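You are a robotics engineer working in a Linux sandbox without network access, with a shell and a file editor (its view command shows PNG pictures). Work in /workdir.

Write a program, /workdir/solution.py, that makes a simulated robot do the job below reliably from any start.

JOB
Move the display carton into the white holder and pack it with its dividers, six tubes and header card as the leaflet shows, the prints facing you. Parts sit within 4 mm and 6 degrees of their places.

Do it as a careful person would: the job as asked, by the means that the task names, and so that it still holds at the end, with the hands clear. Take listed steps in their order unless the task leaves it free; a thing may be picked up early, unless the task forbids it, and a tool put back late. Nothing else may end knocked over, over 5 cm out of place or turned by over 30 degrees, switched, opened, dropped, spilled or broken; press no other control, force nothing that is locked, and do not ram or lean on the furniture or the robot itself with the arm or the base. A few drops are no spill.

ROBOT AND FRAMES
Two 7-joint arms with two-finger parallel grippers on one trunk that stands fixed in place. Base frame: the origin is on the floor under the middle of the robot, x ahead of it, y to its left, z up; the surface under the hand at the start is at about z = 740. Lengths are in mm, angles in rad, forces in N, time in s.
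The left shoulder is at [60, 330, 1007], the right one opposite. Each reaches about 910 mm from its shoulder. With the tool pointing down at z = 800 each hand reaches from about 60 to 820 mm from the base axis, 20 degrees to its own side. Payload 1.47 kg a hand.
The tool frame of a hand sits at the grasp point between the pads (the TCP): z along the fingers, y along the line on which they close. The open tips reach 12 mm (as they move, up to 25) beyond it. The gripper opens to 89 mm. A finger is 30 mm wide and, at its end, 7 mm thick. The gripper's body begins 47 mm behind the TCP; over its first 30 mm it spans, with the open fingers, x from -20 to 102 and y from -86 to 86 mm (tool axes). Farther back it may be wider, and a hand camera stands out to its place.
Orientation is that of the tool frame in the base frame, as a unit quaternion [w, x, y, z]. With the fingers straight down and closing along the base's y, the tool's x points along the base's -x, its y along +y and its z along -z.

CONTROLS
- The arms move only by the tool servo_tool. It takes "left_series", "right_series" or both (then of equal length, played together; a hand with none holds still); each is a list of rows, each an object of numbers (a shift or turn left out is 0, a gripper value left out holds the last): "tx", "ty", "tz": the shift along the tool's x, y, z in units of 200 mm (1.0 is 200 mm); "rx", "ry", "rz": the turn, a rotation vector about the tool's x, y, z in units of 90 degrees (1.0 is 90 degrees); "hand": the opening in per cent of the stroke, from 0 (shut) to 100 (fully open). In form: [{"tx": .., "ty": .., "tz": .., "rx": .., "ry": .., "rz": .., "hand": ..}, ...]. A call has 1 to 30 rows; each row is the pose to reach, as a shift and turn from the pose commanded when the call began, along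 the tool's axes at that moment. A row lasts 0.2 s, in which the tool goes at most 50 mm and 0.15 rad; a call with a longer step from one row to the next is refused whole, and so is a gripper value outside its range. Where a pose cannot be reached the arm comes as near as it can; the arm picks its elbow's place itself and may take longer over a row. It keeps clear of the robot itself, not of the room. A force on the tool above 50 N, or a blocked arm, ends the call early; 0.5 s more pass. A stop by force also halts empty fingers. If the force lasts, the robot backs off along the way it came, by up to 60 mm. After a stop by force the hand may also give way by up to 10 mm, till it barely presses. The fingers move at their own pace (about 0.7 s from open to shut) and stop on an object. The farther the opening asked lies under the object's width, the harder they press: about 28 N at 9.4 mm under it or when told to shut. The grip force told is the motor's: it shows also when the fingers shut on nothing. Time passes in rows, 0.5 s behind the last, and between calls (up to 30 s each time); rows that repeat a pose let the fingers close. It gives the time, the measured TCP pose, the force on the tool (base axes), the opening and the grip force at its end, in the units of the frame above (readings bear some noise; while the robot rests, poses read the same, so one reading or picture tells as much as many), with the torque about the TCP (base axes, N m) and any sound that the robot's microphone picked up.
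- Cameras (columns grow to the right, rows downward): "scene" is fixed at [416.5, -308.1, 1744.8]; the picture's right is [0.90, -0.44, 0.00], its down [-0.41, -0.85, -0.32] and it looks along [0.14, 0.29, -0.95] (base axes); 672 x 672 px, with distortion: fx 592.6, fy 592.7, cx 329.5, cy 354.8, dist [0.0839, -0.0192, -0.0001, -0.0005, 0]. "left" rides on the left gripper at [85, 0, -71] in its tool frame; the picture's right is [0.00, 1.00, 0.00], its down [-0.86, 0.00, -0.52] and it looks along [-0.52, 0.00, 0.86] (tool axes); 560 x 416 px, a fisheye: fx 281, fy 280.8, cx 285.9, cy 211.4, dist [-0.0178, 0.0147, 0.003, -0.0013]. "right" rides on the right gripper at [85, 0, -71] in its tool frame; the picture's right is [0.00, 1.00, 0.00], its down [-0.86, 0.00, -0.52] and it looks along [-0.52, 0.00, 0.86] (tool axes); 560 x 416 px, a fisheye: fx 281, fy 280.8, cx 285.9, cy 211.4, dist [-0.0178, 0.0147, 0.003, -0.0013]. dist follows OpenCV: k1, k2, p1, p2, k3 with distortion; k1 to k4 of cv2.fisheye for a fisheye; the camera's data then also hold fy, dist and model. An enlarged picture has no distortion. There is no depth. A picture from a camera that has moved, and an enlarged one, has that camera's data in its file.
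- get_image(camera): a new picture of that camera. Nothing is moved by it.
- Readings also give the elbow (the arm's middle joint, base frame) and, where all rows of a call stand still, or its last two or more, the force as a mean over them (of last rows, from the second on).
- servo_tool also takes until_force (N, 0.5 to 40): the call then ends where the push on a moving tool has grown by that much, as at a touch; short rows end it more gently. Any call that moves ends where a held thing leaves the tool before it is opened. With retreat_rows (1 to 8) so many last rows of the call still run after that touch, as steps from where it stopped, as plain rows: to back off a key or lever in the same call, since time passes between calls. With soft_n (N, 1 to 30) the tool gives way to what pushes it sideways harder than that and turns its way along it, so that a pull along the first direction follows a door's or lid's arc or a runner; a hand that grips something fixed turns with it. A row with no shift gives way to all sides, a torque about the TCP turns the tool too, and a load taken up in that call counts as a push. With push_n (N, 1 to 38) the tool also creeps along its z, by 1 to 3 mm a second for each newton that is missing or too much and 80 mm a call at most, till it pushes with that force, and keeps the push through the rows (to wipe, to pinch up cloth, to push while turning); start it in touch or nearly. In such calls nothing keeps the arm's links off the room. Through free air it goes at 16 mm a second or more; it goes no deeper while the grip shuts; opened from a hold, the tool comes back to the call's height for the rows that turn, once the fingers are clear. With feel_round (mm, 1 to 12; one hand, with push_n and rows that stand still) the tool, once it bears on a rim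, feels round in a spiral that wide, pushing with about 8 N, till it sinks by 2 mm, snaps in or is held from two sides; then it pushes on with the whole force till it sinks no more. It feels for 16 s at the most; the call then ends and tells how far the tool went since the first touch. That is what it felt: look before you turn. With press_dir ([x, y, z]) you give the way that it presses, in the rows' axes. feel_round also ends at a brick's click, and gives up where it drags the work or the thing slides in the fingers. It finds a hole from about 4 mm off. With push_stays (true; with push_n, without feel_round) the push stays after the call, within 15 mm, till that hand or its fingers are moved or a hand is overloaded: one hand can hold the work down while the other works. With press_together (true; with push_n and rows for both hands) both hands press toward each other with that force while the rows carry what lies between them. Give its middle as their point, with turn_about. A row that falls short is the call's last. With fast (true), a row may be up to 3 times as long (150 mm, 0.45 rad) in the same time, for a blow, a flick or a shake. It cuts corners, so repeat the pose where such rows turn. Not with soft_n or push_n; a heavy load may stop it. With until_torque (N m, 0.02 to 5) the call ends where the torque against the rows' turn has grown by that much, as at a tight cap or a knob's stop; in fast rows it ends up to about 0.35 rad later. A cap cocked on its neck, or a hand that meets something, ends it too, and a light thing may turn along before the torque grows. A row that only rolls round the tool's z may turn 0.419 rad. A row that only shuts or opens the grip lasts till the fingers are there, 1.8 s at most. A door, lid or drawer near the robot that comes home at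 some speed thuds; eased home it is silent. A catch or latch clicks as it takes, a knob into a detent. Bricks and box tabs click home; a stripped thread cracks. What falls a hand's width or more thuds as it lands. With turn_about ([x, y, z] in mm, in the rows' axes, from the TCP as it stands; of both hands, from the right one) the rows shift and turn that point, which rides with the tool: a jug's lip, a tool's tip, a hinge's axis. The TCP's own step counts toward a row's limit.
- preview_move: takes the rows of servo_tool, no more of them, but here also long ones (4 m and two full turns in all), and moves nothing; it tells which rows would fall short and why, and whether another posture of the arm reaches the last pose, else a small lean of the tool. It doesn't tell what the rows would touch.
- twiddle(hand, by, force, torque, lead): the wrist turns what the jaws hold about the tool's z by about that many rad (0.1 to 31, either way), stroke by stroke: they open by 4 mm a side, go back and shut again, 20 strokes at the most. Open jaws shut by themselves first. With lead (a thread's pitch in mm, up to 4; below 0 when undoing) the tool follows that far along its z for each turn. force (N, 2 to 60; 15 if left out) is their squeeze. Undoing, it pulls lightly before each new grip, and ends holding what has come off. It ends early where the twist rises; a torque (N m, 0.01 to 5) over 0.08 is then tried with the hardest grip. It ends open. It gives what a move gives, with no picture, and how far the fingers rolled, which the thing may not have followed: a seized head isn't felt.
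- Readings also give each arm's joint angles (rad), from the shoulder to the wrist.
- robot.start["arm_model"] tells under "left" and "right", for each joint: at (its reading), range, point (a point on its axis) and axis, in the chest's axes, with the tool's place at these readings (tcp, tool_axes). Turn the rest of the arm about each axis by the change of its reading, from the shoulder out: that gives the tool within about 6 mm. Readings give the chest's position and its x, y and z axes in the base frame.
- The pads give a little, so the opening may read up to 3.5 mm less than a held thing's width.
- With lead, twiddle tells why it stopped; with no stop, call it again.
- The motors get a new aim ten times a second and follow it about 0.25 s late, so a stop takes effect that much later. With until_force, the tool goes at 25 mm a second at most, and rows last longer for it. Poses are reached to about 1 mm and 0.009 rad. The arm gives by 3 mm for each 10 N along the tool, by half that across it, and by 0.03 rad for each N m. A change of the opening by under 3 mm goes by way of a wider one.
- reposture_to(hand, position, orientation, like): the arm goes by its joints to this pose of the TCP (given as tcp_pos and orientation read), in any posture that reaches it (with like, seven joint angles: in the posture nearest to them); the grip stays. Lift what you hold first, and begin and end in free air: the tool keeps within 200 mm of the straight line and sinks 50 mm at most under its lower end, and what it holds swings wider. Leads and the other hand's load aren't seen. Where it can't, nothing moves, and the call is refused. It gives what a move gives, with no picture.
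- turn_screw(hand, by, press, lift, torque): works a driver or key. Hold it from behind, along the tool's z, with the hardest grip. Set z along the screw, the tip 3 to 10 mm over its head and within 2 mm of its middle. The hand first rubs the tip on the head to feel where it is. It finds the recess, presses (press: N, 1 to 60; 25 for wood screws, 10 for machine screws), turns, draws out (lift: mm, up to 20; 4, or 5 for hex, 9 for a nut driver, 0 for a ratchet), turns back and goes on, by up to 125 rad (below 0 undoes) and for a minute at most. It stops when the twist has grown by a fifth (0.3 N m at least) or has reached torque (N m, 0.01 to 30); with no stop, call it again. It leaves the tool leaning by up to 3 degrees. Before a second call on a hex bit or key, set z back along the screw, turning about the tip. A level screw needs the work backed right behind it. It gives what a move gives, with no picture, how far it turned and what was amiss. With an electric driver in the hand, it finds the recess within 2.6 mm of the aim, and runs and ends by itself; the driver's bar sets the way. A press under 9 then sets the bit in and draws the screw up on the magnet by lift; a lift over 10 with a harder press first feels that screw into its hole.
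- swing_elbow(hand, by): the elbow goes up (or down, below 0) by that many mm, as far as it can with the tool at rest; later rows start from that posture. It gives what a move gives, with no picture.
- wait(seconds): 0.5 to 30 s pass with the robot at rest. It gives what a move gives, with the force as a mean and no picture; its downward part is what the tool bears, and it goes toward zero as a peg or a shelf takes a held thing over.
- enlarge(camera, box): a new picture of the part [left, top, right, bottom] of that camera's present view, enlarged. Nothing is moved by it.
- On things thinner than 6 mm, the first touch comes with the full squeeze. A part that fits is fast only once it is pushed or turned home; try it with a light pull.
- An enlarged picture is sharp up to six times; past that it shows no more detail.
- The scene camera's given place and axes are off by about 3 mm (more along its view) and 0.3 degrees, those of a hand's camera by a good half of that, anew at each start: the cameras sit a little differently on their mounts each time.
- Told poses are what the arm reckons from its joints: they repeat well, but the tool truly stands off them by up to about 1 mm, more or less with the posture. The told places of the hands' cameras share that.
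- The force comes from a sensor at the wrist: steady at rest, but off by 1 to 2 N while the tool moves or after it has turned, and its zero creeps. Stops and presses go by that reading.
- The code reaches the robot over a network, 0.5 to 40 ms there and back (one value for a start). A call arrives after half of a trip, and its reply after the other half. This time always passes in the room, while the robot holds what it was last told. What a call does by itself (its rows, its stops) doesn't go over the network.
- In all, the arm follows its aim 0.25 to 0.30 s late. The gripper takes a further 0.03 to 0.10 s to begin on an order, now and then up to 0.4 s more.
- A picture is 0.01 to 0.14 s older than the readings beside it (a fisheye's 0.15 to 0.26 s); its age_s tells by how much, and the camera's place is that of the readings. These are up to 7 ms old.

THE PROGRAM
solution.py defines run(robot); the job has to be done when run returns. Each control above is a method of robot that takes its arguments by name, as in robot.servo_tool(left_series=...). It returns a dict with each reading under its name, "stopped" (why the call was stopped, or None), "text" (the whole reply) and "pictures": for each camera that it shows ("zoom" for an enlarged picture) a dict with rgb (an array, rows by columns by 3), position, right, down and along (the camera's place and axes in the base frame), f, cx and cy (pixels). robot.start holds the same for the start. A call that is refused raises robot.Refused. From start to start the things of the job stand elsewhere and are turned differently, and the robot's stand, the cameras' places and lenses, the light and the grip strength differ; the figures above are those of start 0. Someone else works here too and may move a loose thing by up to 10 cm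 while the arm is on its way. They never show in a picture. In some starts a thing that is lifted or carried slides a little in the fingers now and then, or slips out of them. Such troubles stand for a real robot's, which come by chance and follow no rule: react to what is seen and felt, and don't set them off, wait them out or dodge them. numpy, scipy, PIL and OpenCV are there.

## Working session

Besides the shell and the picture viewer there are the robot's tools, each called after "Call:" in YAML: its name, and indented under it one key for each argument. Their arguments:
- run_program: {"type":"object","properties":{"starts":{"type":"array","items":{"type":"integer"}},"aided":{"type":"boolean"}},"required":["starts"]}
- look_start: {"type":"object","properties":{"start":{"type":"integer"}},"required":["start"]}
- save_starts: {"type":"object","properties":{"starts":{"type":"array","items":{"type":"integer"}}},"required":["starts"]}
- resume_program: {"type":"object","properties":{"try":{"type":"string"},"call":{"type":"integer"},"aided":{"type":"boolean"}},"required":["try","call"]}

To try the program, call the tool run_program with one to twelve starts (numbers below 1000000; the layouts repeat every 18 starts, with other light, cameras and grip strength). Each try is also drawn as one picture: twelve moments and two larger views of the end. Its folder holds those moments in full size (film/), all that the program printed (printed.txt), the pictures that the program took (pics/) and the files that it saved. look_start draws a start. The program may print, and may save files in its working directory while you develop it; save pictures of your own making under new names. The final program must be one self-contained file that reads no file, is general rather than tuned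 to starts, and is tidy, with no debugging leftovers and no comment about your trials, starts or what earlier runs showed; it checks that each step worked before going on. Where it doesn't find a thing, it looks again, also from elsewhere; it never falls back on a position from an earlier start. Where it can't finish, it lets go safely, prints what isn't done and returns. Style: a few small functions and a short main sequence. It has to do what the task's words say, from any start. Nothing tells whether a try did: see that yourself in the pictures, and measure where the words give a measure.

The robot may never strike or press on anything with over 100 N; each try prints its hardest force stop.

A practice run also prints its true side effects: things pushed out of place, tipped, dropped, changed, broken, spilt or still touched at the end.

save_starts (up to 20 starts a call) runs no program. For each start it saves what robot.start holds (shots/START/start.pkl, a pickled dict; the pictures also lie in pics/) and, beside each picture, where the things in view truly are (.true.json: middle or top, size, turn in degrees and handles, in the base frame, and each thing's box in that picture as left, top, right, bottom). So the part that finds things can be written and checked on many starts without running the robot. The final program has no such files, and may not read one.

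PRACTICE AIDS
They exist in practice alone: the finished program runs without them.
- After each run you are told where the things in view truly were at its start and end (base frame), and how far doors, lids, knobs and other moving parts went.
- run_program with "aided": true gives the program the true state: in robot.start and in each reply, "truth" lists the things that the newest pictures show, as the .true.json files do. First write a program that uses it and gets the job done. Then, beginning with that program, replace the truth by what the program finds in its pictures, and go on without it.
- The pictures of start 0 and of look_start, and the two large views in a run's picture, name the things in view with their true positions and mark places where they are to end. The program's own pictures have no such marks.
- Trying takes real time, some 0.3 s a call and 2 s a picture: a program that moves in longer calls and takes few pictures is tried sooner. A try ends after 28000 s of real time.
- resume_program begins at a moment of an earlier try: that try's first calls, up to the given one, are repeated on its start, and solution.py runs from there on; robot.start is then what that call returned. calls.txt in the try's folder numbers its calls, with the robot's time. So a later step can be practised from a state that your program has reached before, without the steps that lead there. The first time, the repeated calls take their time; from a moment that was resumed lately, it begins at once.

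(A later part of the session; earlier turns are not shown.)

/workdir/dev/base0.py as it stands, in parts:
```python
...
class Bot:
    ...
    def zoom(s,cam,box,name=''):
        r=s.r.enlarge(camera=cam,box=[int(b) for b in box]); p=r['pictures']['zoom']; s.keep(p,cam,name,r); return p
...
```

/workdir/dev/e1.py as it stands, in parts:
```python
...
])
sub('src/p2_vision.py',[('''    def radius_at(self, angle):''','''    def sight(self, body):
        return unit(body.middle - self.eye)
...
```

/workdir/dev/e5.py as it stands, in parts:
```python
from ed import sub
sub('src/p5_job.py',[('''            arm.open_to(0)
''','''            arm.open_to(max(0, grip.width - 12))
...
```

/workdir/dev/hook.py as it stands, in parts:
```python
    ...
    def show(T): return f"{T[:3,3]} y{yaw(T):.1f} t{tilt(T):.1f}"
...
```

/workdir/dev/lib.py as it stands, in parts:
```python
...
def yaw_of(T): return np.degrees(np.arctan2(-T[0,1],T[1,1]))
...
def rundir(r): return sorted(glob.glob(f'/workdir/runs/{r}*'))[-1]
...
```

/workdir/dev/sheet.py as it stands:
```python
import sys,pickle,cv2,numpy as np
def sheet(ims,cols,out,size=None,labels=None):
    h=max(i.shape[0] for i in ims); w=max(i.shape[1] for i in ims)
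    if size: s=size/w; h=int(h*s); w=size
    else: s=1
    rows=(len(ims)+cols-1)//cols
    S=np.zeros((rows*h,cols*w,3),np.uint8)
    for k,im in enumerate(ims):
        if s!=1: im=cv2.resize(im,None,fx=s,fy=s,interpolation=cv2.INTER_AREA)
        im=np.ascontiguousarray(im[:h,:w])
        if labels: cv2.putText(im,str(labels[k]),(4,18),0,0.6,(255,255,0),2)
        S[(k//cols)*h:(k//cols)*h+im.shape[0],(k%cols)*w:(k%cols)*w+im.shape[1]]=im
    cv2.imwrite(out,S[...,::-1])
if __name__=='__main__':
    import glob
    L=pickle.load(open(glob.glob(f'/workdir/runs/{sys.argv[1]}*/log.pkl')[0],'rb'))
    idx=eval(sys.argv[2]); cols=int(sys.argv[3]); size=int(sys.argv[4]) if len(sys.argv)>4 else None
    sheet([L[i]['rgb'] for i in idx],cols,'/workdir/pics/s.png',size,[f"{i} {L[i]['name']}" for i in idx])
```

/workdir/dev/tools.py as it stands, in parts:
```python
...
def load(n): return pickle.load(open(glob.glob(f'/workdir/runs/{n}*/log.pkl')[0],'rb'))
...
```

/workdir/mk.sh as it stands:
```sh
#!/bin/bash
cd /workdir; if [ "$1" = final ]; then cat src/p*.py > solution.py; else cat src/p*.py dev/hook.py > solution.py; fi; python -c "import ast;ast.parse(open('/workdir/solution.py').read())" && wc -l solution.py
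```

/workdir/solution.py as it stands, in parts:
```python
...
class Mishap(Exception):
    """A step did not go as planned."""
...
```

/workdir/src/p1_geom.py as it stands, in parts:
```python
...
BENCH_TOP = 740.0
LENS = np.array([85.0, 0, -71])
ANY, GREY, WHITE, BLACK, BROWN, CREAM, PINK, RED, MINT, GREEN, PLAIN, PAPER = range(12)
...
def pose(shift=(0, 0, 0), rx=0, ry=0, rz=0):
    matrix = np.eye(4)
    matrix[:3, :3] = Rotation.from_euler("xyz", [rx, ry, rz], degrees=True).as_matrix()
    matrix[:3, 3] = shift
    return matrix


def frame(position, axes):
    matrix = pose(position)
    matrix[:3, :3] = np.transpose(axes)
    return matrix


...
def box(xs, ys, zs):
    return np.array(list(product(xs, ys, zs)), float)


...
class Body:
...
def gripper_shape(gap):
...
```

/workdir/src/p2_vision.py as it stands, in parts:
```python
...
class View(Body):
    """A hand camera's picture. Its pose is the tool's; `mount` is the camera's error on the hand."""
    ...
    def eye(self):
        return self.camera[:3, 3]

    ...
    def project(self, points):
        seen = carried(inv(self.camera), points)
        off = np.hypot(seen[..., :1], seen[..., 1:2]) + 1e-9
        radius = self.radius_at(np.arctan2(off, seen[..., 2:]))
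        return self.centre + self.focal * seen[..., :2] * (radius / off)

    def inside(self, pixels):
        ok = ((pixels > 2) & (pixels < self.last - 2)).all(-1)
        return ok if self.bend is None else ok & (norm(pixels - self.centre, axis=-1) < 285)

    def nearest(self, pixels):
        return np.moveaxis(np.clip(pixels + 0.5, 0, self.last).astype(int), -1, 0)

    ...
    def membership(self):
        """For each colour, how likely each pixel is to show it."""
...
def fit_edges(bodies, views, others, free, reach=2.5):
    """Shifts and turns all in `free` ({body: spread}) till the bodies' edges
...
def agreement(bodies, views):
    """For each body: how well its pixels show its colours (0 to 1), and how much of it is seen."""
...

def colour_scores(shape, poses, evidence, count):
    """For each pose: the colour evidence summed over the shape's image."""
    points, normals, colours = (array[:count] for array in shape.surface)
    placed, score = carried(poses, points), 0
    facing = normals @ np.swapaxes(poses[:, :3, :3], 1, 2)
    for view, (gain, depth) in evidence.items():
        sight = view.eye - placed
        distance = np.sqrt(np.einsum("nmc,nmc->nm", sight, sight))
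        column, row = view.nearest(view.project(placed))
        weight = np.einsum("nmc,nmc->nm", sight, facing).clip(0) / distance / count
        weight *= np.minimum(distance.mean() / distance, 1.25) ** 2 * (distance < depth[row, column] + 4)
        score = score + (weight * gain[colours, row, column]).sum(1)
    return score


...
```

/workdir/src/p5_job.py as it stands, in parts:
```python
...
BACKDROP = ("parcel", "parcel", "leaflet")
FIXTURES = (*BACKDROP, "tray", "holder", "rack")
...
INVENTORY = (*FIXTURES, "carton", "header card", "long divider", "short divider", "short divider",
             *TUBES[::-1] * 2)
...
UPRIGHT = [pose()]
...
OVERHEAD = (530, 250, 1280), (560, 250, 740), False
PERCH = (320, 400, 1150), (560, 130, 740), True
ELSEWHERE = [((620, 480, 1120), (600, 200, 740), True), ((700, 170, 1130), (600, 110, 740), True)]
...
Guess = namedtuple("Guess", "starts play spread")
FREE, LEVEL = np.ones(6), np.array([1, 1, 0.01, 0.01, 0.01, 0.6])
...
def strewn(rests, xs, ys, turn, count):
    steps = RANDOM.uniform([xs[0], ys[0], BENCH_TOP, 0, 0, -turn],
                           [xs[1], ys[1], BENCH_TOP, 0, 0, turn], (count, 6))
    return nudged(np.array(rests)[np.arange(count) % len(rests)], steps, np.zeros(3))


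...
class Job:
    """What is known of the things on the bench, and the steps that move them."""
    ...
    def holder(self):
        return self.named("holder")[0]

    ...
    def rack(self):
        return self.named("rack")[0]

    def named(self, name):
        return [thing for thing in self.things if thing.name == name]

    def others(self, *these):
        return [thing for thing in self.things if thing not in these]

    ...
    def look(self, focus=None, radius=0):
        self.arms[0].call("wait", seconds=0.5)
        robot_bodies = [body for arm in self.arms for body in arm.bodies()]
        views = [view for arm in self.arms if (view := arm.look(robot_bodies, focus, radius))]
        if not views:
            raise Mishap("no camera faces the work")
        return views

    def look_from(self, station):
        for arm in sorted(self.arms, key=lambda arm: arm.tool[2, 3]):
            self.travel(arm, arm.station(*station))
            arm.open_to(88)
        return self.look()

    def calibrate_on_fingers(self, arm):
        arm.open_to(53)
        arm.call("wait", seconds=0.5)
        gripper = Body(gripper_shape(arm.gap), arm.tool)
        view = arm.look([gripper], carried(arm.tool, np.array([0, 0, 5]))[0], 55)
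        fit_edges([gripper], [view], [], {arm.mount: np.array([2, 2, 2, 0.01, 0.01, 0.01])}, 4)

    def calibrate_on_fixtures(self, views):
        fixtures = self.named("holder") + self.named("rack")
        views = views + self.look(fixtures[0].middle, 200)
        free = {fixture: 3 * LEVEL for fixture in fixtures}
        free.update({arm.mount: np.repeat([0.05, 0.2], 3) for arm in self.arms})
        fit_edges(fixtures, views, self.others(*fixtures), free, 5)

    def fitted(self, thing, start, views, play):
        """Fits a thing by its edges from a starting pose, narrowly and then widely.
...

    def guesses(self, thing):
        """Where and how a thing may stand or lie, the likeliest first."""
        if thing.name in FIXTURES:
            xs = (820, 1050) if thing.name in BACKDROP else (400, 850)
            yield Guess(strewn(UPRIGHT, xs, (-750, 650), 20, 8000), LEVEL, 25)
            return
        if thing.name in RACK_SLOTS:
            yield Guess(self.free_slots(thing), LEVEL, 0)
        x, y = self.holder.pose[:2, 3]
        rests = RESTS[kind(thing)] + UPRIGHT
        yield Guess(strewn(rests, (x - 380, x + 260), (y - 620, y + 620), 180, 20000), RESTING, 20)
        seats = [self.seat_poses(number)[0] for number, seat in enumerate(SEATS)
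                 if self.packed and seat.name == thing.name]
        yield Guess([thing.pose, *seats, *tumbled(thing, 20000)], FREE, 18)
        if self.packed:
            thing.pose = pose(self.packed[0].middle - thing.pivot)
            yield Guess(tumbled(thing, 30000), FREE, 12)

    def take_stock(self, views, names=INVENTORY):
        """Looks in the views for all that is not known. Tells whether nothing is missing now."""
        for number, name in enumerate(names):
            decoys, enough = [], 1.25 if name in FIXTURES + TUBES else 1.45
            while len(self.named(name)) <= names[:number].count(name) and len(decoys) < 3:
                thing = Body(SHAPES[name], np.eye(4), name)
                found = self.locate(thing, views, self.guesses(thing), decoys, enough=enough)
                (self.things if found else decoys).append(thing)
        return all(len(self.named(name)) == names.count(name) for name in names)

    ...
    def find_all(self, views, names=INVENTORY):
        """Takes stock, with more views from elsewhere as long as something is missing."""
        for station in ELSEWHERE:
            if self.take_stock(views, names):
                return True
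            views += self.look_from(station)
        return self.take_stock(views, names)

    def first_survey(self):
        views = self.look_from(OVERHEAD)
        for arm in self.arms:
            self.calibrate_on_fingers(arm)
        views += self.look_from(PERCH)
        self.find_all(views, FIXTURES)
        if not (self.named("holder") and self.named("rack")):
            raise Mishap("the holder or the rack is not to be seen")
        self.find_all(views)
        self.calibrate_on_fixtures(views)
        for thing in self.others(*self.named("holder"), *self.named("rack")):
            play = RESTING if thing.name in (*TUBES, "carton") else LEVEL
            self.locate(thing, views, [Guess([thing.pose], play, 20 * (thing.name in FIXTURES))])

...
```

```bash
cd /workdir; nproc; cat dev/lib.py | head -80; sed -n 600,760p solution.py; ls runs | wc -l; ls runs | cut -d_ -f1 | uniq -c
```

```text
2
import glob,json,pickle,time,sys
for f in sorted(glob.glob('/workdir/src/p*.py')): exec(compile(open(f).read(),f,'exec'))
from sheet import sheet
np.set_printoptions(precision=2,suppress=True,linewidth=170)
def L_(s): return pickle.load(open(sorted(glob.glob(f'/workdir/runs/00[789]_start{s}/log.pkl'))[-1],'rb'))
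def mkviews(L,mounts=None):
    mounts=mounts or {h:Body(None,np.eye(4)) for h in ('left','right')}
    V=[];grey={}
    for p in L:
        if p['cam']=='scene': continue
        rb=[Body(gripper_shape(round(g)),T) for g,T in zip(p['gap'],(p['TL'],p['TR']))]
        v=View(p,p['TL'] if p['cam']=='left' else p['TR'],mounts[p['cam']],grey.get(p['cam']),rb); grey[p['cam']]=v.grey; v.tag=p['name']; v.cam=p['cam']; V.append(v)
    return V,mounts
def truths(L):
    out=[]
    for p in L:
        for t in p['truth'] or []:
            if not any(o['name']==t['name'] and norm(np.array(o['centre'])-t['centre'])<10 for o in out): out.append(t)
    return out
def overlay(v,bodies,others=(),scale=1,col=(0,255,0)):
    im=cv2.resize(v.rgb,None,fx=scale,fy=scale,interpolation=cv2.INTER_CUBIC)
    for b in bodies:
        m=v.match_edges(b,[o for o in list(bodies)+list(others) if o is not b],2)
        for u in v.project(carried(b.pose,m.points)): cv2.circle(im,tuple(np.round(((u+.5)*scale-.5)*4).astype(int)),2,col,-1,cv2.LINE_AA,2)
    return im
PAL=np.array([(255,0,255),(128,128,128),(255,255,255),(0,0,0),(160,90,20),(240,220,150),(255,150,170),(200,0,40),(150,240,170),(0,110,40)],float)
def classim(v):
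    m=v.membership[:10].copy(); m[0]=1-m.sum(0); return np.einsum('chw,ck->hwk',m,PAL).clip(0,255).astype(np.uint8)
def yaw_of(T): return np.degrees(np.arctan2(-T[0,1],T[1,1]))
def tilt_of(T): return np.degrees(np.arccos(T[2,2].clip(-1,1)))
def calib(L,V):
    for v,k in ((V[1],0),(V[3],1)):
        g=v.robot_bodies[k]; g.shape=gripper_shape(L[1]['gap'][k])
        fit_edges([g],[v],[],{v.mount:np.array([2,2,2,.01,.01,.01])},4)
def err(b,T):
    c=[t for t in T if b.name.split()[-1] in t['name'].split() and (b.name.split()[0] in t['name'] or 'tube' in b.name)]
    if not c: return f"({b.pose[0,3]:.0f},{b.pose[1,3]:.0f},{yaw_of(b.pose):.0f})"
    t=min(c,key=lambda t:norm(t['centre']-b.middle)); m=360 if b.name=='carton' else 180
    return f"[{norm(t['centre']-b.middle):.0f},{(yaw_of(b.pose)-90-t['yaw']+m/2)%m-m/2:.0f},{tilt_of(b.pose)-t['tilt']:.0f}]"
class Still:
    class Refused(Exception): pass
    def __init__(s,k): s.start=pickle.load(open(f'/workdir/shots/{k%18}/start.pkl','rb'))
def loadW(s): return [Body(SHAPES[n],p,n) for n,p in pickle.load(open(f'/workdir/dev/W{s}.pkl','rb'))]
from PIL import Image
def rundir(r): return sorted(glob.glob(f'/workdir/runs/{r}*'))[-1]
_S={}
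_P={}
def picfile(d,n):
    if d not in _P:
        ns=[int(l.split()[0]) for l in open(d+'/calls.txt') if l.split()[3] in ('get_image','enlarge')]
        fs=sorted(glob.glob(d+'/pics/*.png'),key=lambda f:int(f.split('/')[-1].split('_')[0])); fs=[f for f in fs if '/000_' not in f]
        _P[d]=dict(zip(ns,fs)); _P[d]['ref']=[int(l[1:].split()[0]) for l in open(d+'/dbg.txt') if 'REFUSED' in l]
    return _P[d][n-sum(r<n for r in _P[d]['ref'])]
_G={}
def regrey(d,v):
    if int(d.split('/')[-1][:3])>14: return v['grey']
    if d not in _G:
        _G[d]={}
        for u in _S[d][0]['views'][:2]:
            pic=dict(u['meta'],rgb=np.array(Image.open(picfile(d,u['meta']['n'])).convert('RGB')))
            _G[d][tuple(u['grey'])]=View(pic,u['tool0'],Body(None,u['mount']),None,[]).grey
    return _G[d][tuple(v['grey'])]
def snap(r,k):
    d=rundir(r)
    if d not in _S: _S[d]=pickle.load(open(d+'/snaps.pkl','rb'))
    s=_S[d][k]; V=[]
    for v in s['views']:
        f=picfile(d,v['meta']['n'])
        pic=dict(v['meta'],rgb=np.array(Image.open(f).convert('RGB')))
        rb=[Body(Shape(*[(c,[p]) for c,p in zip(cs,ps)]),T) for cs,ps,T in v['rb']]
        w=View(pic,v['tool0'],Body(None,v['mount']),regrey(d,v),rb); w.pose=v['pose']; w.tool0=v['tool0']; V.append(w)
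    job=Job.__new__(Job); job.things=[Body(SHAPES[n],p,n) for n,p in s['others']]; job.packed={}
    b=Body(SHAPES[s['name']],s['before'],s['name']); job.things.append(b)
    return job,b,V,s
def savepics(ims,name='s',cols=4,size=400):
    ims=[cv2.resize(i,(size,int(size*i.shape[0]/i.shape[1])),interpolation=cv2.INTER_AREA) for i in ims]
    h=max(i.shape[0] for i in ims); rows=(len(ims)+cols-1)//cols; out=np.zeros((rows*h,cols*size,3),np.uint8)
    for k,i in enumerate(ims): out[k//cols*h:k//cols*h+i.shape[0],k%cols*size:(k%cols+1)*size]=i
    Image.fromarray(out).save(f'/workdir/pics/{name}.png')

class Mishap(Exception):
    """A step did not go as planned."""


class Refusal(Mishap):
    """The robot did not take a call, and nothing has moved."""


def limb(*joints):
    """A solid round some (point, radius) pairs."""
    ball = unit(np.vstack([box(*[(-1, 1)] * 3), np.eye(3), -np.eye(3)]))
    return Shape((ANY, [np.vstack([point + radius * ball for point, radius in joints])]))


class Arm:
    """One arm with its gripper and camera."""

    def __init__(self, robot, side, readings):
        self.robot, self.side, self.readings = robot, side, readings
        self.sign = 1 if side == "left" else -1
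        model = robot.start["arm_model"][side]
        chest = frame(robot.start["chest position"], robot.start["chest axes"])
        self.rest, self.limits = np.array(model["at"]), np.transpose(model["range"])
        self.points = carried(chest, np.array(model["point"]))
        self.axes = unit(model["axis"] @ chest[:3, :3].T)
        self.tool_at_rest = chest @ frame(model["tcp"], model["tool_axes"])
        low, high = carried(self.tool_at_rest, np.array([(0, 0, -205), (0, 0, -265)]))
        self.forearm = limb((self.points[3], 68), (self.points[5], 58))
        self.wrist = limb((self.points[5], 58), (low, 52), (high, 52))
        self.mount, self.error, self.grey = Body(None, np.eye(4)), np.eye(4), None
        self.commanded = self.tool
        self.lens = View(robot.start["pictures"][side], self.tool, self.mount, None, [])

    @property
    def tool(self):
        w, x, y, z = self.readings[f"{self.side}_orientation"]
        return self.error @ frame(self.readings[f"{self.side}_tcp_pos"],
                                  Rotation.from_quat([x, y, z, w]).as_matrix().T)

    def set_right(self, tool):
        """Takes this for the tool's true pose, till the arm next swings."""
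        change = tool @ inv(self.tool)
        self.error, self.commanded = change @ self.error, change @ self.commanded

    @property
    def joints(self):
        return np.array(self.readings[f"{self.side}_joint angles"])

    @property
    def gap(self):
        return max(0, self.readings[f"{self.side}_finger_gap"])

    @property
    def squeezes(self):
        return self.readings[f"{self.side}_grip_force"] > 8

    @property
    def holds(self):
        return self.squeezes and self.gap > 0.8

    def links(self, joints):
        """How far each link stands from its place in the arm's model."""
        steps = np.tile(np.eye(4), (7, 1, 1))
        steps[:, :3, :3] = Rotation.from_rotvec(self.axes * (joints - self.rest)[:, None]).as_matrix()
        steps[:, :3, 3] = self.points - np.einsum("kij,kj->ki", steps[:, :3, :3], self.points)
        return np.array(list(accumulate(steps, np.matmul)))

    def tool_at(self, joints):
        return self.links(joints)[-1] @ self.tool_at_rest

    def solve(self, target, guess=None):
        """Joints that put the tool there, elbow up and with room to spare; None where there are none."""
        wrist = target[:3, 3] - 247 * target[:3, 2] - self.points[0]
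        if norm(wrist) > 725 or wrist[0] < 150:
            return None
        if guess is None:
            guess = np.array([-self.sign * np.arctan2(wrist[1], wrist[0]), 0.2, 0, 1.4, 0, 1.2, 0])
            x, y, _ = target[:3, 0] @ self.tool_at(guess)[:3, :3]
            guess[6] = -self.sign * np.arctan2(y, x)
            joints = self.converge(target, guess)
            joints[6] = (joints[6] + np.pi) % (2 * np.pi) - np.pi
        else:
            joints = self.converge(target, guess.copy())
        within = (joints > self.limits[0] + 0.12) & (joints < self.limits[1] - 0.12)
        return joints if within.all() and joints[3] > 0.58 and joints[5] > 0.2 else None

    def converge(self, target, joints):
        free = [0, 1, 3, 4, 5, 6]
        for _ in range(30):
            links = self.links(joints)
            tool = links[-1] @ self.tool_at_rest
            error = np.r_[target[:3, 3] - tool[:3, 3], 300 * turn_between(tool, target)]
            if abs(error).max() < 0.3:
                return joints
            axes = np.einsum("kij,kj->ki", links[:, :3, :3], self.axes)
            levers = tool[:3, 3] - carried(links, self.points[:, None])[:, 0]
            slopes = np.hstack([np.cross(axes, levers), 300 * axes])[free]
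            step = np.linalg.solve(slopes @ slopes.T + 100 * np.eye(6), slopes @ error)
            joints[free] += step * min(1, 0.4 / abs(step).max())
        return joints * np.nan

    def bodies(self, joints=None, gap=None, tool=None):
        """Gripper, forearm and wrist: as they stand, or as they would at these joints."""
        if joints is None:
            joints, gap, tool = self.joints, self.gap, self.tool
        links = self.links(joints)
        tool = links[-1] @ self.tool_at_rest if tool is None else tool
        return [Body(gripper_shape(round(gap)), tool), Body(self.forearm, links[3]),
                Body(self.wrist, links[5])]

    def climb(self, joints, height):
        """Waypoints up to that height: straight up as far as the arm reaches, then by the shoulder."""
        rungs = [joints]
        for _ in range(8):
            tool = self.tool_at(rungs[-1])
            step = min(55, height - tool[2, 3])
            if step > 10:
                straight = self.solve(lifted(tool, step), rungs[-1])
                rungs.append(rungs[-1] - np.eye(7)[1] * step / 600 if straight is None else straight)
        return rungs[:2] + rungs[2:][-1:]

    def route(self, end, obstacles, load):
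        """The lowest way to these joints that keeps the arm and its load well off the obstacles."""
        def gaps_at(joints):
            moving = self.bodies(joints, self.gap)
            moving += [Body(load.shape, moving[0].pose @ inv(self.tool) @ load.pose)] if load else []
            return solids.gaps(Solids(moving))

        solids, routes = Solids(obstacles), []
        lowest = Solids([load or self.bodies()[0]]).packed[0][:, 2].min()
        over_tubes = BENCH_TOP + 140 + self.tool[2, 3] - lowest
        needed = np.where(gaps_at(self.joints) > 3, 2, -np.inf)
        near = distance(self.tool, self.tool_at(end))[0] < 60
        for height in [0] * int(near) + list(np.arange(over_tubes, 1200, 50)):
            corners = self.climb(self.joints, height) + self.climb(end, height)[::-1]
            gaps = []
            for a, b in zip(corners, corners[1:]):
                count = int(norm((b - a) * (700, 700, 500, 500, 300, 300, 130)) / 18) + 1
                gaps += [gaps_at(joints) for joints in np.linspace(a, b, count + 1)[1:]]
            crowding = np.sum(np.maximum(0, 30 - np.min(gaps, 1)) ** 2) + 1e6 * (gaps < needed).any()
            routes.append((crowding + 30 * len(routes), corners))
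            if min(cost for cost, _ in routes) < 30 * len(routes):
                break
        cost, corners = min(routes, key=lambda route: route[0])
        if cost > 1e6:
            raise Mishap("no clear way")
        return corners

    def call(self, control, **arguments):
        try:
            reply = getattr(self.robot, control)(**arguments)
        except self.robot.Refused as refusal:
            raise Refusal(str(refusal)) from refusal
        self.readings.update(reply)
        return reply

    def drive(self, target, control, **arguments):
        """A call that moves the tool. Only a touch that was asked for may stop it."""
        stopped = self.call(control, **arguments)["stopped"]
        self.commanded = self.tool if stopped or distance(self.tool, target)[0] > 8 else target
138
      1 002
      1 003
      1 004
      1 006
      1 007
     12 008
      6 009
      1 010
      2 011
      4 012
      4 013
      8 014
     12 018
     12 019
      8 020
      8 021
      8 022
     12 023
      8 024
      4 025
     12 026
     12 027
```

```bash
cd /workdir; cat > dev/fx.py <<'E'
import sys; sys.path.insert(0,'/workdir/dev')
from lib import *
import lib
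AX=np.array([[0,1,0],[-np.cos(np.radians(31.2)),0,-np.sin(np.radians(31.2))],[-np.sin(np.radians(31.2)),0,np.cos(np.radians(31.2))]])
def wide(d,count=4):
    fs=[f for f in sorted(glob.glob(d+'/pics/*.json')) if '/000_' not in f and ('left' in f or 'right' in f)][:count]
    V=[];grey={};mounts={h:Body(None,np.eye(4)) for h in ('left','right')}
    P=[]
    for f in fs:
        j=json.load(open(f)); j['rgb']=np.array(Image.open(f[:-5]+'.png').convert('RGB'))
        cam=frame(j['position'],[j[a] for a in ('right','down','along')]); u,_,w=np.linalg.svd(cam[:3,:3]); cam[:3,:3]=u@w
        P.append((j,cam@inv(frame(LENS,AX)),'left' if 'left' in f else 'right'))
    for k,(j,T,h) in enumerate(P):
        rb=[Body(gripper_shape(88),t) for _,t,_ in P[k//2*2:k//2*2+2]]
        v=View(j,T,mounts[h],grey.get(h),rb); grey[h]=v.grey; V.append(v)
    return V
def newjob():
    job=Job.__new__(Job); job.things=[]; job.packed={}; return job
if __name__=='__main__':
    old=lib.Job.fitted
    def fitted(self,thing,start,views,play):
        q,p=old(self,thing,start,views,play); a=agreement([thing]+self.others(thing),views)[thing][0]
        print(f"   {thing.name} ({p[0,3]:.0f},{p[1,3]:.0f},{yaw_of(p):.0f}) q{q:.2f} col{a:.2f}",end=';'); return q,p
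    lib.Job.fitted=fitted
    for r in sys.argv[1:]:
        t=time.time(); d=rundir(r); V=wide(d); job=newjob(); print(d[-12:],end=' ')
        ok=job.take_stock(V,FIXTURES); print(ok,round(time.time()-t),'s',flush=True)
E
(timeout 300 python3 dev/fx.py 027_start408 027_start408 027_start401 027_start402 > /tmp/a.txt 2>&1 &  timeout 300 python3 dev/fx.py 027_start403 027_start404 027_start405 027_start406 > /tmp/b.txt 2>&1; wait); cat /tmp/a.txt /tmp/b.txt
```

```text
027_start408    parcel (927,279,-2) q1.36 col0.85;   parcel (925,-581,2) q1.12 col0.75;   leaflet (916,-150,-2) q1.54 col0.94;   tray (627,-418,0) q1.54 col0.93;   holder (477,575,90) q1.13 col0.84;   rack (703,121,-0) q0.90 col0.47;True 17 s
027_start408    parcel (928,279,-2) q1.34 col0.84;   parcel (925,-581,2) q1.12 col0.75;   leaflet (917,-148,-1) q1.59 col0.94;   tray (627,-418,0) q1.51 col0.93;   holder (513,607,0) q1.12 col0.84;   rack (703,121,0) q0.91 col0.47;True 17 s
027_start401    parcel (922,-379,2) q1.09 col0.77;   parcel (928,482,-3) q1.30 col0.79;   leaflet (912,33,-1) q1.32 col0.95;   tray (624,-217,0) q1.42 col0.94;   holder (605,53,0) q1.33 col0.84;   rack (698,323,-1) q0.92 col0.46;True 16 s
027_start402    parcel (927,431,-2) q1.49 col0.82;   parcel (924,-419,2) q1.09 col0.73;   leaflet (907,-33,2) q1.56 col0.99;   tray (625,-269,0) q1.74 col0.97;   holder (607,1,-0) q1.48 col0.79;   rack (701,271,-0) q0.93 col0.43;True 16 s
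027_start403    parcel (929,385,-2) q1.19 col0.84;   parcel (916,-478,2) q1.09 col0.77;   leaflet (934,-71,3) q1.40 col0.95;   tray (627,-318,-0) q1.47 col0.92;   holder (610,-48,-0) q1.26 col0.72;   rack (703,223,0) q0.81 col0.41;True 17 s
027_start404    parcel (925,281,-2) q1.30 col0.85;   parcel (923,-580,4) q1.09 col0.77;   leaflet (918,-156,5) q1.58 col0.95;   tray (624,-418,-0) q1.45 col0.88;   holder (607,-149,0) q1.19 col0.66;   rack (701,121,-0) q0.89 col0.43;True 17 s
027_start405    parcel (924,-428,2) q1.16 col0.75;   parcel (925,428,-2) q1.51 col0.81;   leaflet (911,-24,-0) q1.51 col0.97;   tray (625,-271,-0) q1.65 col0.96;   holder (608,-0,-0) q1.63 col0.89;   rack (702,269,-0) q1.04 col0.44;True 17 s
027_start406    parcel (923,376,-2) q1.18 col0.82;   parcel (915,-478,3) q1.06 col0.73;   leaflet (912,-44,-9) q1.53 col0.97;   tray (624,-319,0) q1.46 col0.93;   holder (606,-49,-0) q1.18 col0.71;   rack (700,221,-0) q0.89 col0.43;True 16 s
```

```bash
cd /workdir; cat > dev/fx2.py <<'E'
import sys; sys.path.insert(0,'/workdir/dev')
from fx import *
def profile(views,ys):
    points=np.array([[(x,y,BENCH_TOP) for x in range(260,800,20)] for y in ys],float)
    out=np.zeros((3,len(ys)))
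    for v in views:
        px=v.project(points); c,r=v.nearest(px); ok=v.inside(px)
        out+=[(v.membership[GREY,r,c]*ok).sum(1),(v.membership[WHITE,r,c]*ok).sum(1),ok.sum(1)]
    return out[:2]/(out[2]+1e-9)
ys=np.arange(-1000,900,20)
ds=sorted(glob.glob('/workdir/runs/02[3-7]_start*'))[int(sys.argv[1])::2]
for d in ds:
    try: V=wide(d)
    except Exception as e: print(d,e); continue
    g,w=profile(V,ys)
    print(d[-12:],''.join(str(int(min(9,10*a))) for a in g)); print(' '*12,''.join(str(int(min(9,10*a))) if a>.1 else '.' for a in w))
E
(timeout 300 python3 dev/fx2.py 0 > /tmp/a.txt 2>&1 &  timeout 300 python3 dev/fx2.py 1 > /tmp/b.txt 2>&1; wait); cat /tmp/a.txt /tmp/b.txt
```

```text
023_start252 00000003114777777777777755566566665678666665555457765444445667888999999887752333333222222222222
             ........111...........................11122221111..........................14433344445444444444
023_start255 00000000002116777777777778555555655555875544444444467654333345566778888877777721100000000000000
             ..........111...........................122334333331.....1111111111...........45555555555555555
023_start258 00000000000000322277777788999986666555566668843334556665888766543333566767777787775000000000000
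             .............................................22222222222111.......................2665656665555
023_start261 00000000000000100065677778888885555555544436633323444433566654444445667777777777776000000000000
             ...................11...............11111112233344433222...11111221111............1777777666666
023_start263 00000000002127666666666667554446666555875654443344477776554333345677888877777722222111111111110
             ...........11.11111111..................223444433331111.1....................155555666666665555
023_start267 00000000000000211177777777888886666566666668755544566666887766666654555555677777775000000000000
             ................1............................11122222222......1...................1667776766666
024_start272 00000004126777777777777756555666655777556665554457777766644334566777888777731111110000000000000
             ........1.............................11222232222..............1111111.....46666666777777777666
024_start275 00000000000000000000377778888888876666555555467544445555444666544445555666777888777773100000000
             ...............................................122233222221..........................3666666666
024_start279 00000000000000211255566667777775555555554446533323444433556543344556777777777877775100000000000
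             ...............11.1111111111...........11112233344333222...1122211................1666666666666
024_start283 00000004224777777766677655565555566887766666665557754333455567778888888877751111211000000000000
             ........1.............................11122221121..........................26665556777767766666
025_start293 00000000000000000111677788888888866666666655576434445554444555444445555566666666565540000000000
             ...............................................222333222221.....111...11.1111112212227777777666
025_start302 00000000000000100177777788998885666666666667754444555665888877654443445555556666654000000000000
             .............................................22223333223111....11111111111111111123777777777666
026_start306 00000003227777777777777756666666655677677665565467765444455667788888888877732223332211111111111
             ........1..............................1122211111..........................45554445555555555555
026_start311 00000000000000000111477778888888876666656555467444445554433655544455566666777777777653000000000
             ...............................................222233222222........................124666666666
026_start313 00000000000011157777777788887654344566669976544445666676443445566677888877777787221110000000000
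             ..........................................111222222211..........................555666666666666
026_start316 00000000000031148777777777898666566666668876554455566676544445566778888877788887221011000000000
             .............11............................11222222111..........................556666666666666
026_start319 00000003225777777766677755555555555887666655665557754333344566778888888877741112221000000000000
             .......................................1122221111...........1111...........34444334444444444444
026_start321 00000000000000200177777778888886666566666658755544566676888766667654555555677777776000000000000
             .............................................11122322222..........................1677777766666
027_start401 00000000000000000111477778888888876666666665577544445565443665545555566666677777777761000000000
             ...............................................122223222212..........................5666666666
027_start403 00000000000031158777777778888654444566669976444445666676543345556677888877777776511000000000000
             .............11...........................112222222211.........1...............1266777777666666
027_start405 00000000000000300177787778888885555666666558754444555443566655555555667666666666664000000000000
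             .............................................22223222222......111111111...111111112777777776666
027_start407 00000000021227777777777678665446666555886666555455588887664333345667887667666611110000000000000
             ..........111...........................11222232222............1111....11..11166666666666666655
027_start409 00000003116767777766667755555555555887666655554457754333345556677888888877731222221000000000000
             ........111...........................12223322222..........1111111.........46665556666666666666
027_start411 00000000000000201177777777888886666566666668755544566666888766667654555555677777775100000000000
             .............................................11122322222..........................1666666666666
023_start253 00000000022227787777777778555555566656986565565455589987765433345677888777777511221000000000000
             ............1...........................11122222222..............1...........255556666666666666
023_start256 00000000000022267777777778877555666666668876655445566788654444444566788776677776310000000000000
             ..........................................112222222222............1......111..11467777777777766
023_start259 00000000000011147777777778888654444566668855334444556576543345566678888877777887733222222233223
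             ..........................................223222223222...........................34444444433333
023_start262 00000000000021256666677777887666566666668866554444556676543344555677888877777776321000000000000
             ............111............................12222222221........1111.............1456666666666666
023_start266 00000000000000110177777788998875666666666667654444555566888876654444555556666676665000000000000
             .............................................22233332223.11................111.1112777777777666
023_start269 00000000002117777766676677555555555666886665565555577665444445567788898877777712211000000000000
             ..........111...........................11222222222...........111............165556666666666666
024_start273 00000000030017788777777788755555555555876566665544476654433444556667777666666511111000000000000
             ........................................122232332221....111111122221122111111266556777666677666
024_start278 00000003125777777766677655555556666886665555454446654433444567888899998877751111111000000000000
             ........111..........................111222333222........11................26666666777666666666
024_start282 00000003126777777777777755555555555786666665554346777665433345667788888777621112221000000000000
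             ........111..........................1111222322321111.........11111111....155665556666666666666
024_start286 00000000002115777777777778555555555666886665554444588987665444455566777777777611110000000000000
             ..........111...........................11222232223......111.....1...........166666777777777666
025_start297 00000000000000211266667777888885555655555447643333455433566654445566777777777787776000000000000
             ...............1...11....................111133334332222....111111................1666666666666
025_start308 00000004125777788777777755555666655777556665554447777666543334556667777766621100000000000000000
             ........1.............................12222332222............1111121111111156676667777777777666
026_start307 00000000041117787777777778655555566656987665565545588887765443355677788777777622221000000000000
             ........................................11122222222..........................165556666666666666
026_start312 00000000000000211177777789999996665555566669863334556666788776544333456666776677664000000000000
             .............................................222222222221...................11..112766677766666
026_start314 00000004226777777776677755665556666887676556565457655444445567888888888877722112121000000000000
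             ......................................1.122221121..........................56665556666666666666
026_start318 00000003113777777777777755555555555787676666555447776665433345677888998877731111221000010000000
             ........211..........................11.111121122.11.......................45554444554444444444
026_start320 00000000000000211277777788998885666666666657755444556666899877766555566566777887777222222222222
             ...............11............................22223332222...........................455555544444
026_start322 00000000001115555566666666545555555655875544432233377876554444455667888877777600000000000000000
             ..........22222222111111111.............22334444344211111211.................166655555555444444
027_start402 00000000000000211177777788899996655555566658753334555555677765544333456667777777777000000000000
             .............................................222232222232111.......................666666666666
027_start404 00000003114777777766677755655556666886666556565557765444445567888889888777741222222111111111111
             ........11...........................11.122221111..........................35555545555555554444
027_start406 00000000000031166666667777788666566666668765543444555676543344555677888877777776421110000000000
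             ................1.........................122232222221.......11111.............1356666666666666
027_start408 00000004226777777777777756555655655887777666665557877665443345677788888777741111111000000000000
             ........111...........................1.111111121..............111.........36666666777777666666
027_start410 00000000000000210177777789998885666666666657754444555555787766654444455556666676665000000000000
             .............................................222333333332111111111111......11111112777777776777
027_start412 00000000021116777777777778555555555666886666654445589987665444455567887777777611111000000000000
             ..........111...........................21122232222..........................166656777777766666
```

```bash
cd /workdir; python3 - <<'E'
import re
p='src/p2_vision.py'; s=open(p).read()
old='''def colour_scores(shape, poses, evidence, count):'''
new='''def bench_sides(views):
    """The lowest and the highest y at which the views show the bench's grey top."""
    ys, lead = np.arange(-1000, 1000, 20), 0
    for view in views:
        pixels = view.project(box(range(260, 800, 20), ys, [BENCH_TOP]))
        column, row = view.nearest(pixels)
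        lead = lead + (view.membership[GREY, row, column] - 0.45) * view.inside(pixels)
    return ys[lead.reshape(-1, len(ys)).sum(0) > 0][[0, -1]]


def colour_scores(shape, poses, evidence, count):'''
assert s.count(old)==1; open(p,'w').write(s.replace(old,new))
p='src/p5_job.py'; s=open(p).read()
old='''    def guesses(self, thing):
        """Where and how a thing may stand or lie, the likeliest first."""
        if thing.name in FIXTURES:
            xs = (820, 1050) if thing.name in BACKDROP else (400, 850)
            yield Guess(strewn(UPRIGHT, xs, (-750, 650), 20, 8000), LEVEL, 25)
            return
'''
new='''    def guesses(self, thing, views):
        """Where and how a thing may stand or lie, the likeliest first. Fixtures are sought
        well within the bench's sides, as a pale floor can mimic the holder."""
        if thing.name in FIXTURES:
            xs = (820, 1050) if thing.name in BACKDROP else (400, 850)
            yield Guess(strewn(UPRIGHT, xs, bench_sides(views) + (200, -200), 20, 8000), LEVEL, 25)
            return
'''
assert s.count(old)==1; s=s.replace(old,new)
old='self.guesses(thing), decoys'; assert s.count(old)==1; s=s.replace(old,'self.guesses(thing, views), decoys')
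open(p,'w').write(s)
E
grep -n "guesses(" src/*.py dev/hook.py
cat > dev/fx3.py <<'E'
import sys; sys.path.insert(0,'/workdir/dev')
from fx import *
def zooms(d,V):
    fs=[f for f in sorted(glob.glob(d+'/pics/*zoom.json'))][2:4]; out=[]
    for f,v in zip(fs,V):
        j=json.load(open(f)); j['rgb']=np.array(Image.open(f[:-5]+'.png').convert('RGB'))
        cam=frame(j['position'],[j[a] for a in ('right','down','along')]); u,_,w=np.linalg.svd(cam[:3,:3]); cam[:3,:3]=u@w
        T=cam@inv(frame(LENS,AX)); out.append(View(j,T,v.mount,v.grey,[Body(gripper_shape(88),T)]))
    return out
for r in sys.argv[1:]:
    t=time.time(); d=rundir(r); V=wide(d); job=newjob(); ok=job.take_stock(V,FIXTURES)
    s=' '.join(f"{b.name[:4]}({b.pose[0,3]:.0f},{b.pose[1,3]:.0f},{yaw_of(b.pose):.0f})" for b in job.things)
    fx=job.named('holder')+job.named('rack'); free={f:3*LEVEL for f in fx}; free.update({v.mount:np.repeat([0.05,0.2],3) for v in V[:2]})
    sh=fit_edges(fx,V+zooms(d,V),job.others(*fx),free,5)
    job.holder.pose=pose((513,bench_sides(V)[1]+110,740)); job.fitted(job.holder,job.holder.pose,V,LEVEL)
    bad=fit_edges(fx,V,job.others(*fx),free,5)
    print(d[-12:],ok,bench_sides(V),s,f'share {sh:.2f} false {bad:.2f}',round(time.time()-t),'s',flush=True)
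E
(timeout 280 python3 dev/fx3.py 027_start408 027_start408 027_start401 027_start402 027_start407 027_start409 026_start322 026_start318 026_start319 023_start259 > /tmp/a.txt 2>&1 &  timeout 280 python3 dev/fx3.py 027_start403 027_start404 027_start405 027_start406 027_start410 027_start411 027_start412 025_start293 024_start273 023_start252 > /tmp/b.txt 2>&1; wait); cat /tmp/a.txt /tmp/b.txt
```

```text
src/p5_job.py:212:    def guesses(self, thing, views):
src/p5_job.py:237:                found = self.locate(thing, views, self.guesses(thing, views), decoys, enough=enough)
027_start408 True [-860  480] parc(927,278,-2) parc(925,-581,2) leaf(916,-151,-2) tray(627,-418,0) hold(609,-149,0) rack(703,121,-0) share 0.80 false 0.31 17 s
027_start408 True [-860  480] parc(926,277,-2) parc(924,-578,2) leaf(916,-151,-2) tray(627,-418,0) hold(609,-149,0) rack(703,121,-0) share 0.78 false 0.32 18 s
027_start401 True [-600  680] parc(920,-379,2) parc(928,482,-3) leaf(912,37,-1) tray(624,-217,0) hold(605,53,0) rack(698,323,-1) share 0.74 false 0.14 19 s
027_start402 True [-640  640] parc(927,431,-2) parc(926,-428,2) leaf(902,-37,0) tray(625,-269,0) hold(606,1,-0) rack(701,271,-0) share 0.74 false 0.15 18 s
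027_start407 True [-740  540] parc(924,331,-2) parc(919,-527,3) leaf(898,-62,-0) tray(625,-368,0) hold(607,-98,0) rack(701,171,-0) share 0.80 false 0.21 20 s
027_start409 True [-780  500] parc(921,276,-2) parc(919,-575,2) leaf(899,-147,-7) tray(623,-420,-0) hold(604,-151,0) rack(699,118,-0) share 0.72 false 0.26 21 s
026_start322 True [-740  540] parc(922,326,-2) parc(918,-528,4) leaf(915,-67,6) tray(625,-368,0) hold(608,-100,-0) rack(701,169,-0) share 0.70 false 0.19 20 s
026_start318 True [-780  480] parc(926,279,-2) parc(920,-578,2) leaf(915,-148,-2) tray(626,-420,0) hold(608,-150,-0) rack(702,122,0) share 0.79 false 0.24 19 s
026_start319 True [-800  480] parc(924,280,-2) parc(914,-571,2) leaf(902,-148,-7) tray(625,-420,-0) hold(607,-149,-0) rack(700,123,-0) share 0.79 false 0.23 19 s
023_start259 True [-680  600] parc(925,383,-2) parc(922,-475,3) leaf(937,-71,4) tray(626,-318,0) hold(607,-47,0) rack(700,223,-0) share 0.68 false 0.16 19 s
027_start403 True [-700  600] parc(929,385,-2) parc(915,-478,2) leaf(939,-68,4) tray(627,-318,-0) hold(610,-48,-0) rack(703,223,0) share 0.61 false 0.16 17 s
027_start404 True [-800  500] parc(925,281,-2) parc(923,-581,3) leaf(918,-155,5) tray(623,-418,-0) hold(607,-149,0) rack(701,121,0) share 0.74 false 0.18 19 s
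027_start405 True [-640  640] parc(924,-422,2) parc(927,428,-2) leaf(911,-23,0) tray(625,-271,-0) hold(607,0,-0) rack(702,269,-0) share 0.81 false 0.18 19 s
027_start406 True [-700  580] parc(923,377,-2) parc(915,-477,3) leaf(913,-45,-9) tray(624,-319,0) hold(606,-50,-0) rack(700,222,0) share 0.77 false 0.16 19 s
027_start410 True [-640  640] parc(969,-419,4) parc(972,431,-2) leaf(995,-3,1) tray(675,-267,0) hold(655,4,0) rack(745,272,0) share 0.78 false 0.14 20 s
027_start411 True [-640  640] parc(972,431,-2) parc(969,-429,3) leaf(931,-23,-3) tray(672,-269,0) hold(654,1,-0) rack(746,271,-0) share 0.74 false 0.13 20 s
027_start412 True [-740  540] parc(922,329,-2) parc(917,-524,2) leaf(916,-65,6) tray(626,-368,0) hold(607,-97,0) rack(700,173,-0) share 0.79 false 0.20 19 s
025_start293 True [-580  680] parc(924,-382,2) parc(924,478,-2) leaf(914,30,-2) tray(624,-222,-0) hold(606,49,-0) rack(701,318,0) share 0.81 false 0.15 18 s
024_start273 True [-740  540] parc(923,331,-2) parc(916,-525,2) leaf(919,-71,-0) tray(626,-370,0) hold(607,-99,0) rack(699,175,0) share 0.74 false 0.25 19 s
023_start252 True [-780  500] parc(922,282,-2) parc(927,-579,2) leaf(921,-169,-2) tray(626,-419,0) hold(607,-150,0) rack(699,123,-0) share 0.76 false 0.22 20 s
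```

```bash
cd /workdir; python3 - <<'E'
p='src/p5_job.py'; s=open(p).read()
old='''    def calibrate_on_fixtures(self, views):
        fixtures = self.named("holder") + self.named("rack")
        views = views + self.look(fixtures[0].middle, 200)
        free = {fixture: 3 * LEVEL for fixture in fixtures}
        free.update({arm.mount: np.repeat([0.05, 0.2], 3) for arm in self.arms})
        fit_edges(fixtures, views, self.others(*fixtures), free, 5)
'''
new='''    def calibrate_on_fixtures(self, views):
        """Sets the cameras right by holder and rack. Tells whether the holder's edges really show."""
        fixtures = self.named("holder") + self.named("rack")
        views = views + self.look(fixtures[0].middle, 200)
        free = {fixture: 3 * LEVEL for fixture in fixtures}
        free.update({arm.mount: np.repeat([0.05, 0.2], 3) for arm in self.arms})
        return fit_edges(fixtures, views, self.others(*fixtures), free, 5) > 0.45
'''
assert s.count(old)==1; s=s.replace(old,new)
old='''    def first_survey(self):
        views = self.look_from(OVERHEAD)
        for arm in self.arms:
            self.calibrate_on_fingers(arm)
        views += self.look_from(PERCH)
        self.find_all(views, FIXTURES)
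        if not (self.named("holder") and self.named("rack")):
            raise Mishap("the holder or the rack is not to be seen")
        self.find_all(views)
        self.calibrate_on_fixtures(views)
'''
new='''    def find_from_scratch(self, views):
        """Finds the fixtures, then the parts. Tells whether holder and rack are surely found."""
        self.things = []
        self.find_all(views, FIXTURES)
        if not (self.named("holder") and self.named("rack")):
            return False
        self.find_all(views)
        return self.calibrate_on_fixtures(views)

    def first_survey(self):
        views = self.look_from(OVERHEAD)
        for arm in self.arms:
            self.calibrate_on_fingers(arm)
        for station in (PERCH, *ELSEWHERE):
            views += self.look_from(station)
            if self.find_from_scratch(views):
                break
        else:
            raise Mishap("the holder or the rack is not to be seen")
'''
assert s.count(old)==1; s=s.replace(old,new); open(p,'w').write(s)
E
cat > dev/fx4.py <<'E'
import sys; sys.path.insert(0,'/workdir/dev')
from fx import *
import lib, types
d=rundir(sys.argv[1]); V=wide(d,8 if '408' in d else 4); job=newjob(); feed=[V[k:k+2] for k in range(0,len(V),2)]
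job.arms=[types.SimpleNamespace(mount=v.mount) for v in V[:2]]
job.look_from=lambda st:(print('look',st[0]),feed.pop(0) if feed else [])[1]; job.look=lambda *a:[]; job.calibrate_on_fingers=lambda a:None
fe=lib.fit_edges
def f(b,*a,**k):
    r=fe(b,*a,**k)
    if len(b)==2: print('share',r)
    return r
lib.fit_edges=f
t=time.time(); job.first_survey()
print(d[-12:],len(job.things),'of',len(INVENTORY),' '.join(f"{b.name}({b.pose[0,3]:.0f},{b.pose[1,3]:.0f},{b.pose[2,3]:.0f})" for b in job.things),round(time.time()-t))
E
(timeout 200 python3 dev/fx4.py 027_start408 > /tmp/a.txt 2>&1 &  timeout 200 python3 dev/fx4.py 027_start403 > /tmp/b.txt 2>&1; wait); cat /tmp/a.txt /tmp/b.txt; ./mk.sh final; python3 -m pyflakes solution.py; diff old/final_1.py solution.py
```

```text
1685 solution.py
543a544,553
> def bench_sides(views):
>     """The lowest and the highest y at which the views show the bench's grey top."""
>     ys, lead = np.arange(-1000, 1000, 20), 0
>     for view in views:
>         pixels = view.project(box(range(260, 800, 20), ys, [BENCH_TOP]))
>         column, row = view.nearest(pixels)
>         lead = lead + (view.membership[GREY, row, column] - 0.45) * view.inside(pixels)
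>     return ys[lead.reshape(-1, len(ys)).sum(0) > 0][[0, -1]]
> 
> 
1153a1164
>         """Sets the cameras right by holder and rack. Tells whether the holder's edges really show."""
1158c1169
<         fit_edges(fixtures, views, self.others(*fixtures), free, 5)
---
>         return fit_edges(fixtures, views, self.others(*fixtures), free, 5) > 0.45
1218,1219c1229,1231
<     def guesses(self, thing):
<         """Where and how a thing may stand or lie, the likeliest first."""
---
>     def guesses(self, thing, views):
>         """Where and how a thing may stand or lie, the likeliest first. Fixtures are sought
>         well within the bench's sides, as a pale floor can mimic the holder."""
1222c1234
<             yield Guess(strewn(UPRIGHT, xs, (-750, 650), 20, 8000), LEVEL, 25)
---
>             yield Guess(strewn(UPRIGHT, xs, bench_sides(views) + (200, -200), 20, 8000), LEVEL, 25)
1242c1254
<                 found = self.locate(thing, views, self.guesses(thing), decoys, enough=enough)
---
>                 found = self.locate(thing, views, self.guesses(thing, views), decoys, enough=enough)
1261a1274,1282
>     def find_from_scratch(self, views):
>         """Finds the fixtures, then the parts. Tells whether holder and rack are surely found."""
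>         self.things = []
>         self.find_all(views, FIXTURES)
>         if not (self.named("holder") and self.named("rack")):
>             return False
>         self.find_all(views)
>         return self.calibrate_on_fixtures(views)
> 
1266,1268c1287,1291
<         views += self.look_from(PERCH)
<         self.find_all(views, FIXTURES)
<         if not (self.named("holder") and self.named("rack")):
---
>         for station in (PERCH, *ELSEWHERE):
>             views += self.look_from(station)
>             if self.find_from_scratch(views):
>                 break
>         else:
1270,1271d1292
<         self.find_all(views)
<         self.calibrate_on_fixtures(views)
python3.13: No module named pyflakes
```

```bash
cd /workdir; cp solution.py old/final_2.py; cat > /tmp/smoke.py <<'E'
import sys; sys.path.insert(0,'/workdir/dev')
from fx import *
import lib, types
d=rundir('027_start408'); V=wide(d,4); job=newjob(); feed=[V[:2],V[2:]]
job.arms=[types.SimpleNamespace(mount=v.mount) for v in V[:2]]
job.look_from=lambda st:(print('look',st[0]),feed.pop(0) if feed else [])[1]; job.look=lambda *a:[]; job.calibrate_on_fingers=lambda a:None
ts=job.take_stock; job.take_stock=lambda views,names=None: ts(views,FIXTURES)
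job.first_survey(); print([(b.name,b.pose[:2,3].round()) for b in job.things])
E
timeout 70 python3 -u /tmp/smoke.py
```

```text
look (530, 250, 1280)
look (320, 400, 1150)
[('parcel', array([927., 278.])), ('parcel', array([ 925., -580.])), ('leaflet', array([ 915., -152.])), ('tray', array([ 625., -420.])), ('holder', array([ 608., -150.])), ('rack', array([702., 120.]))]
```

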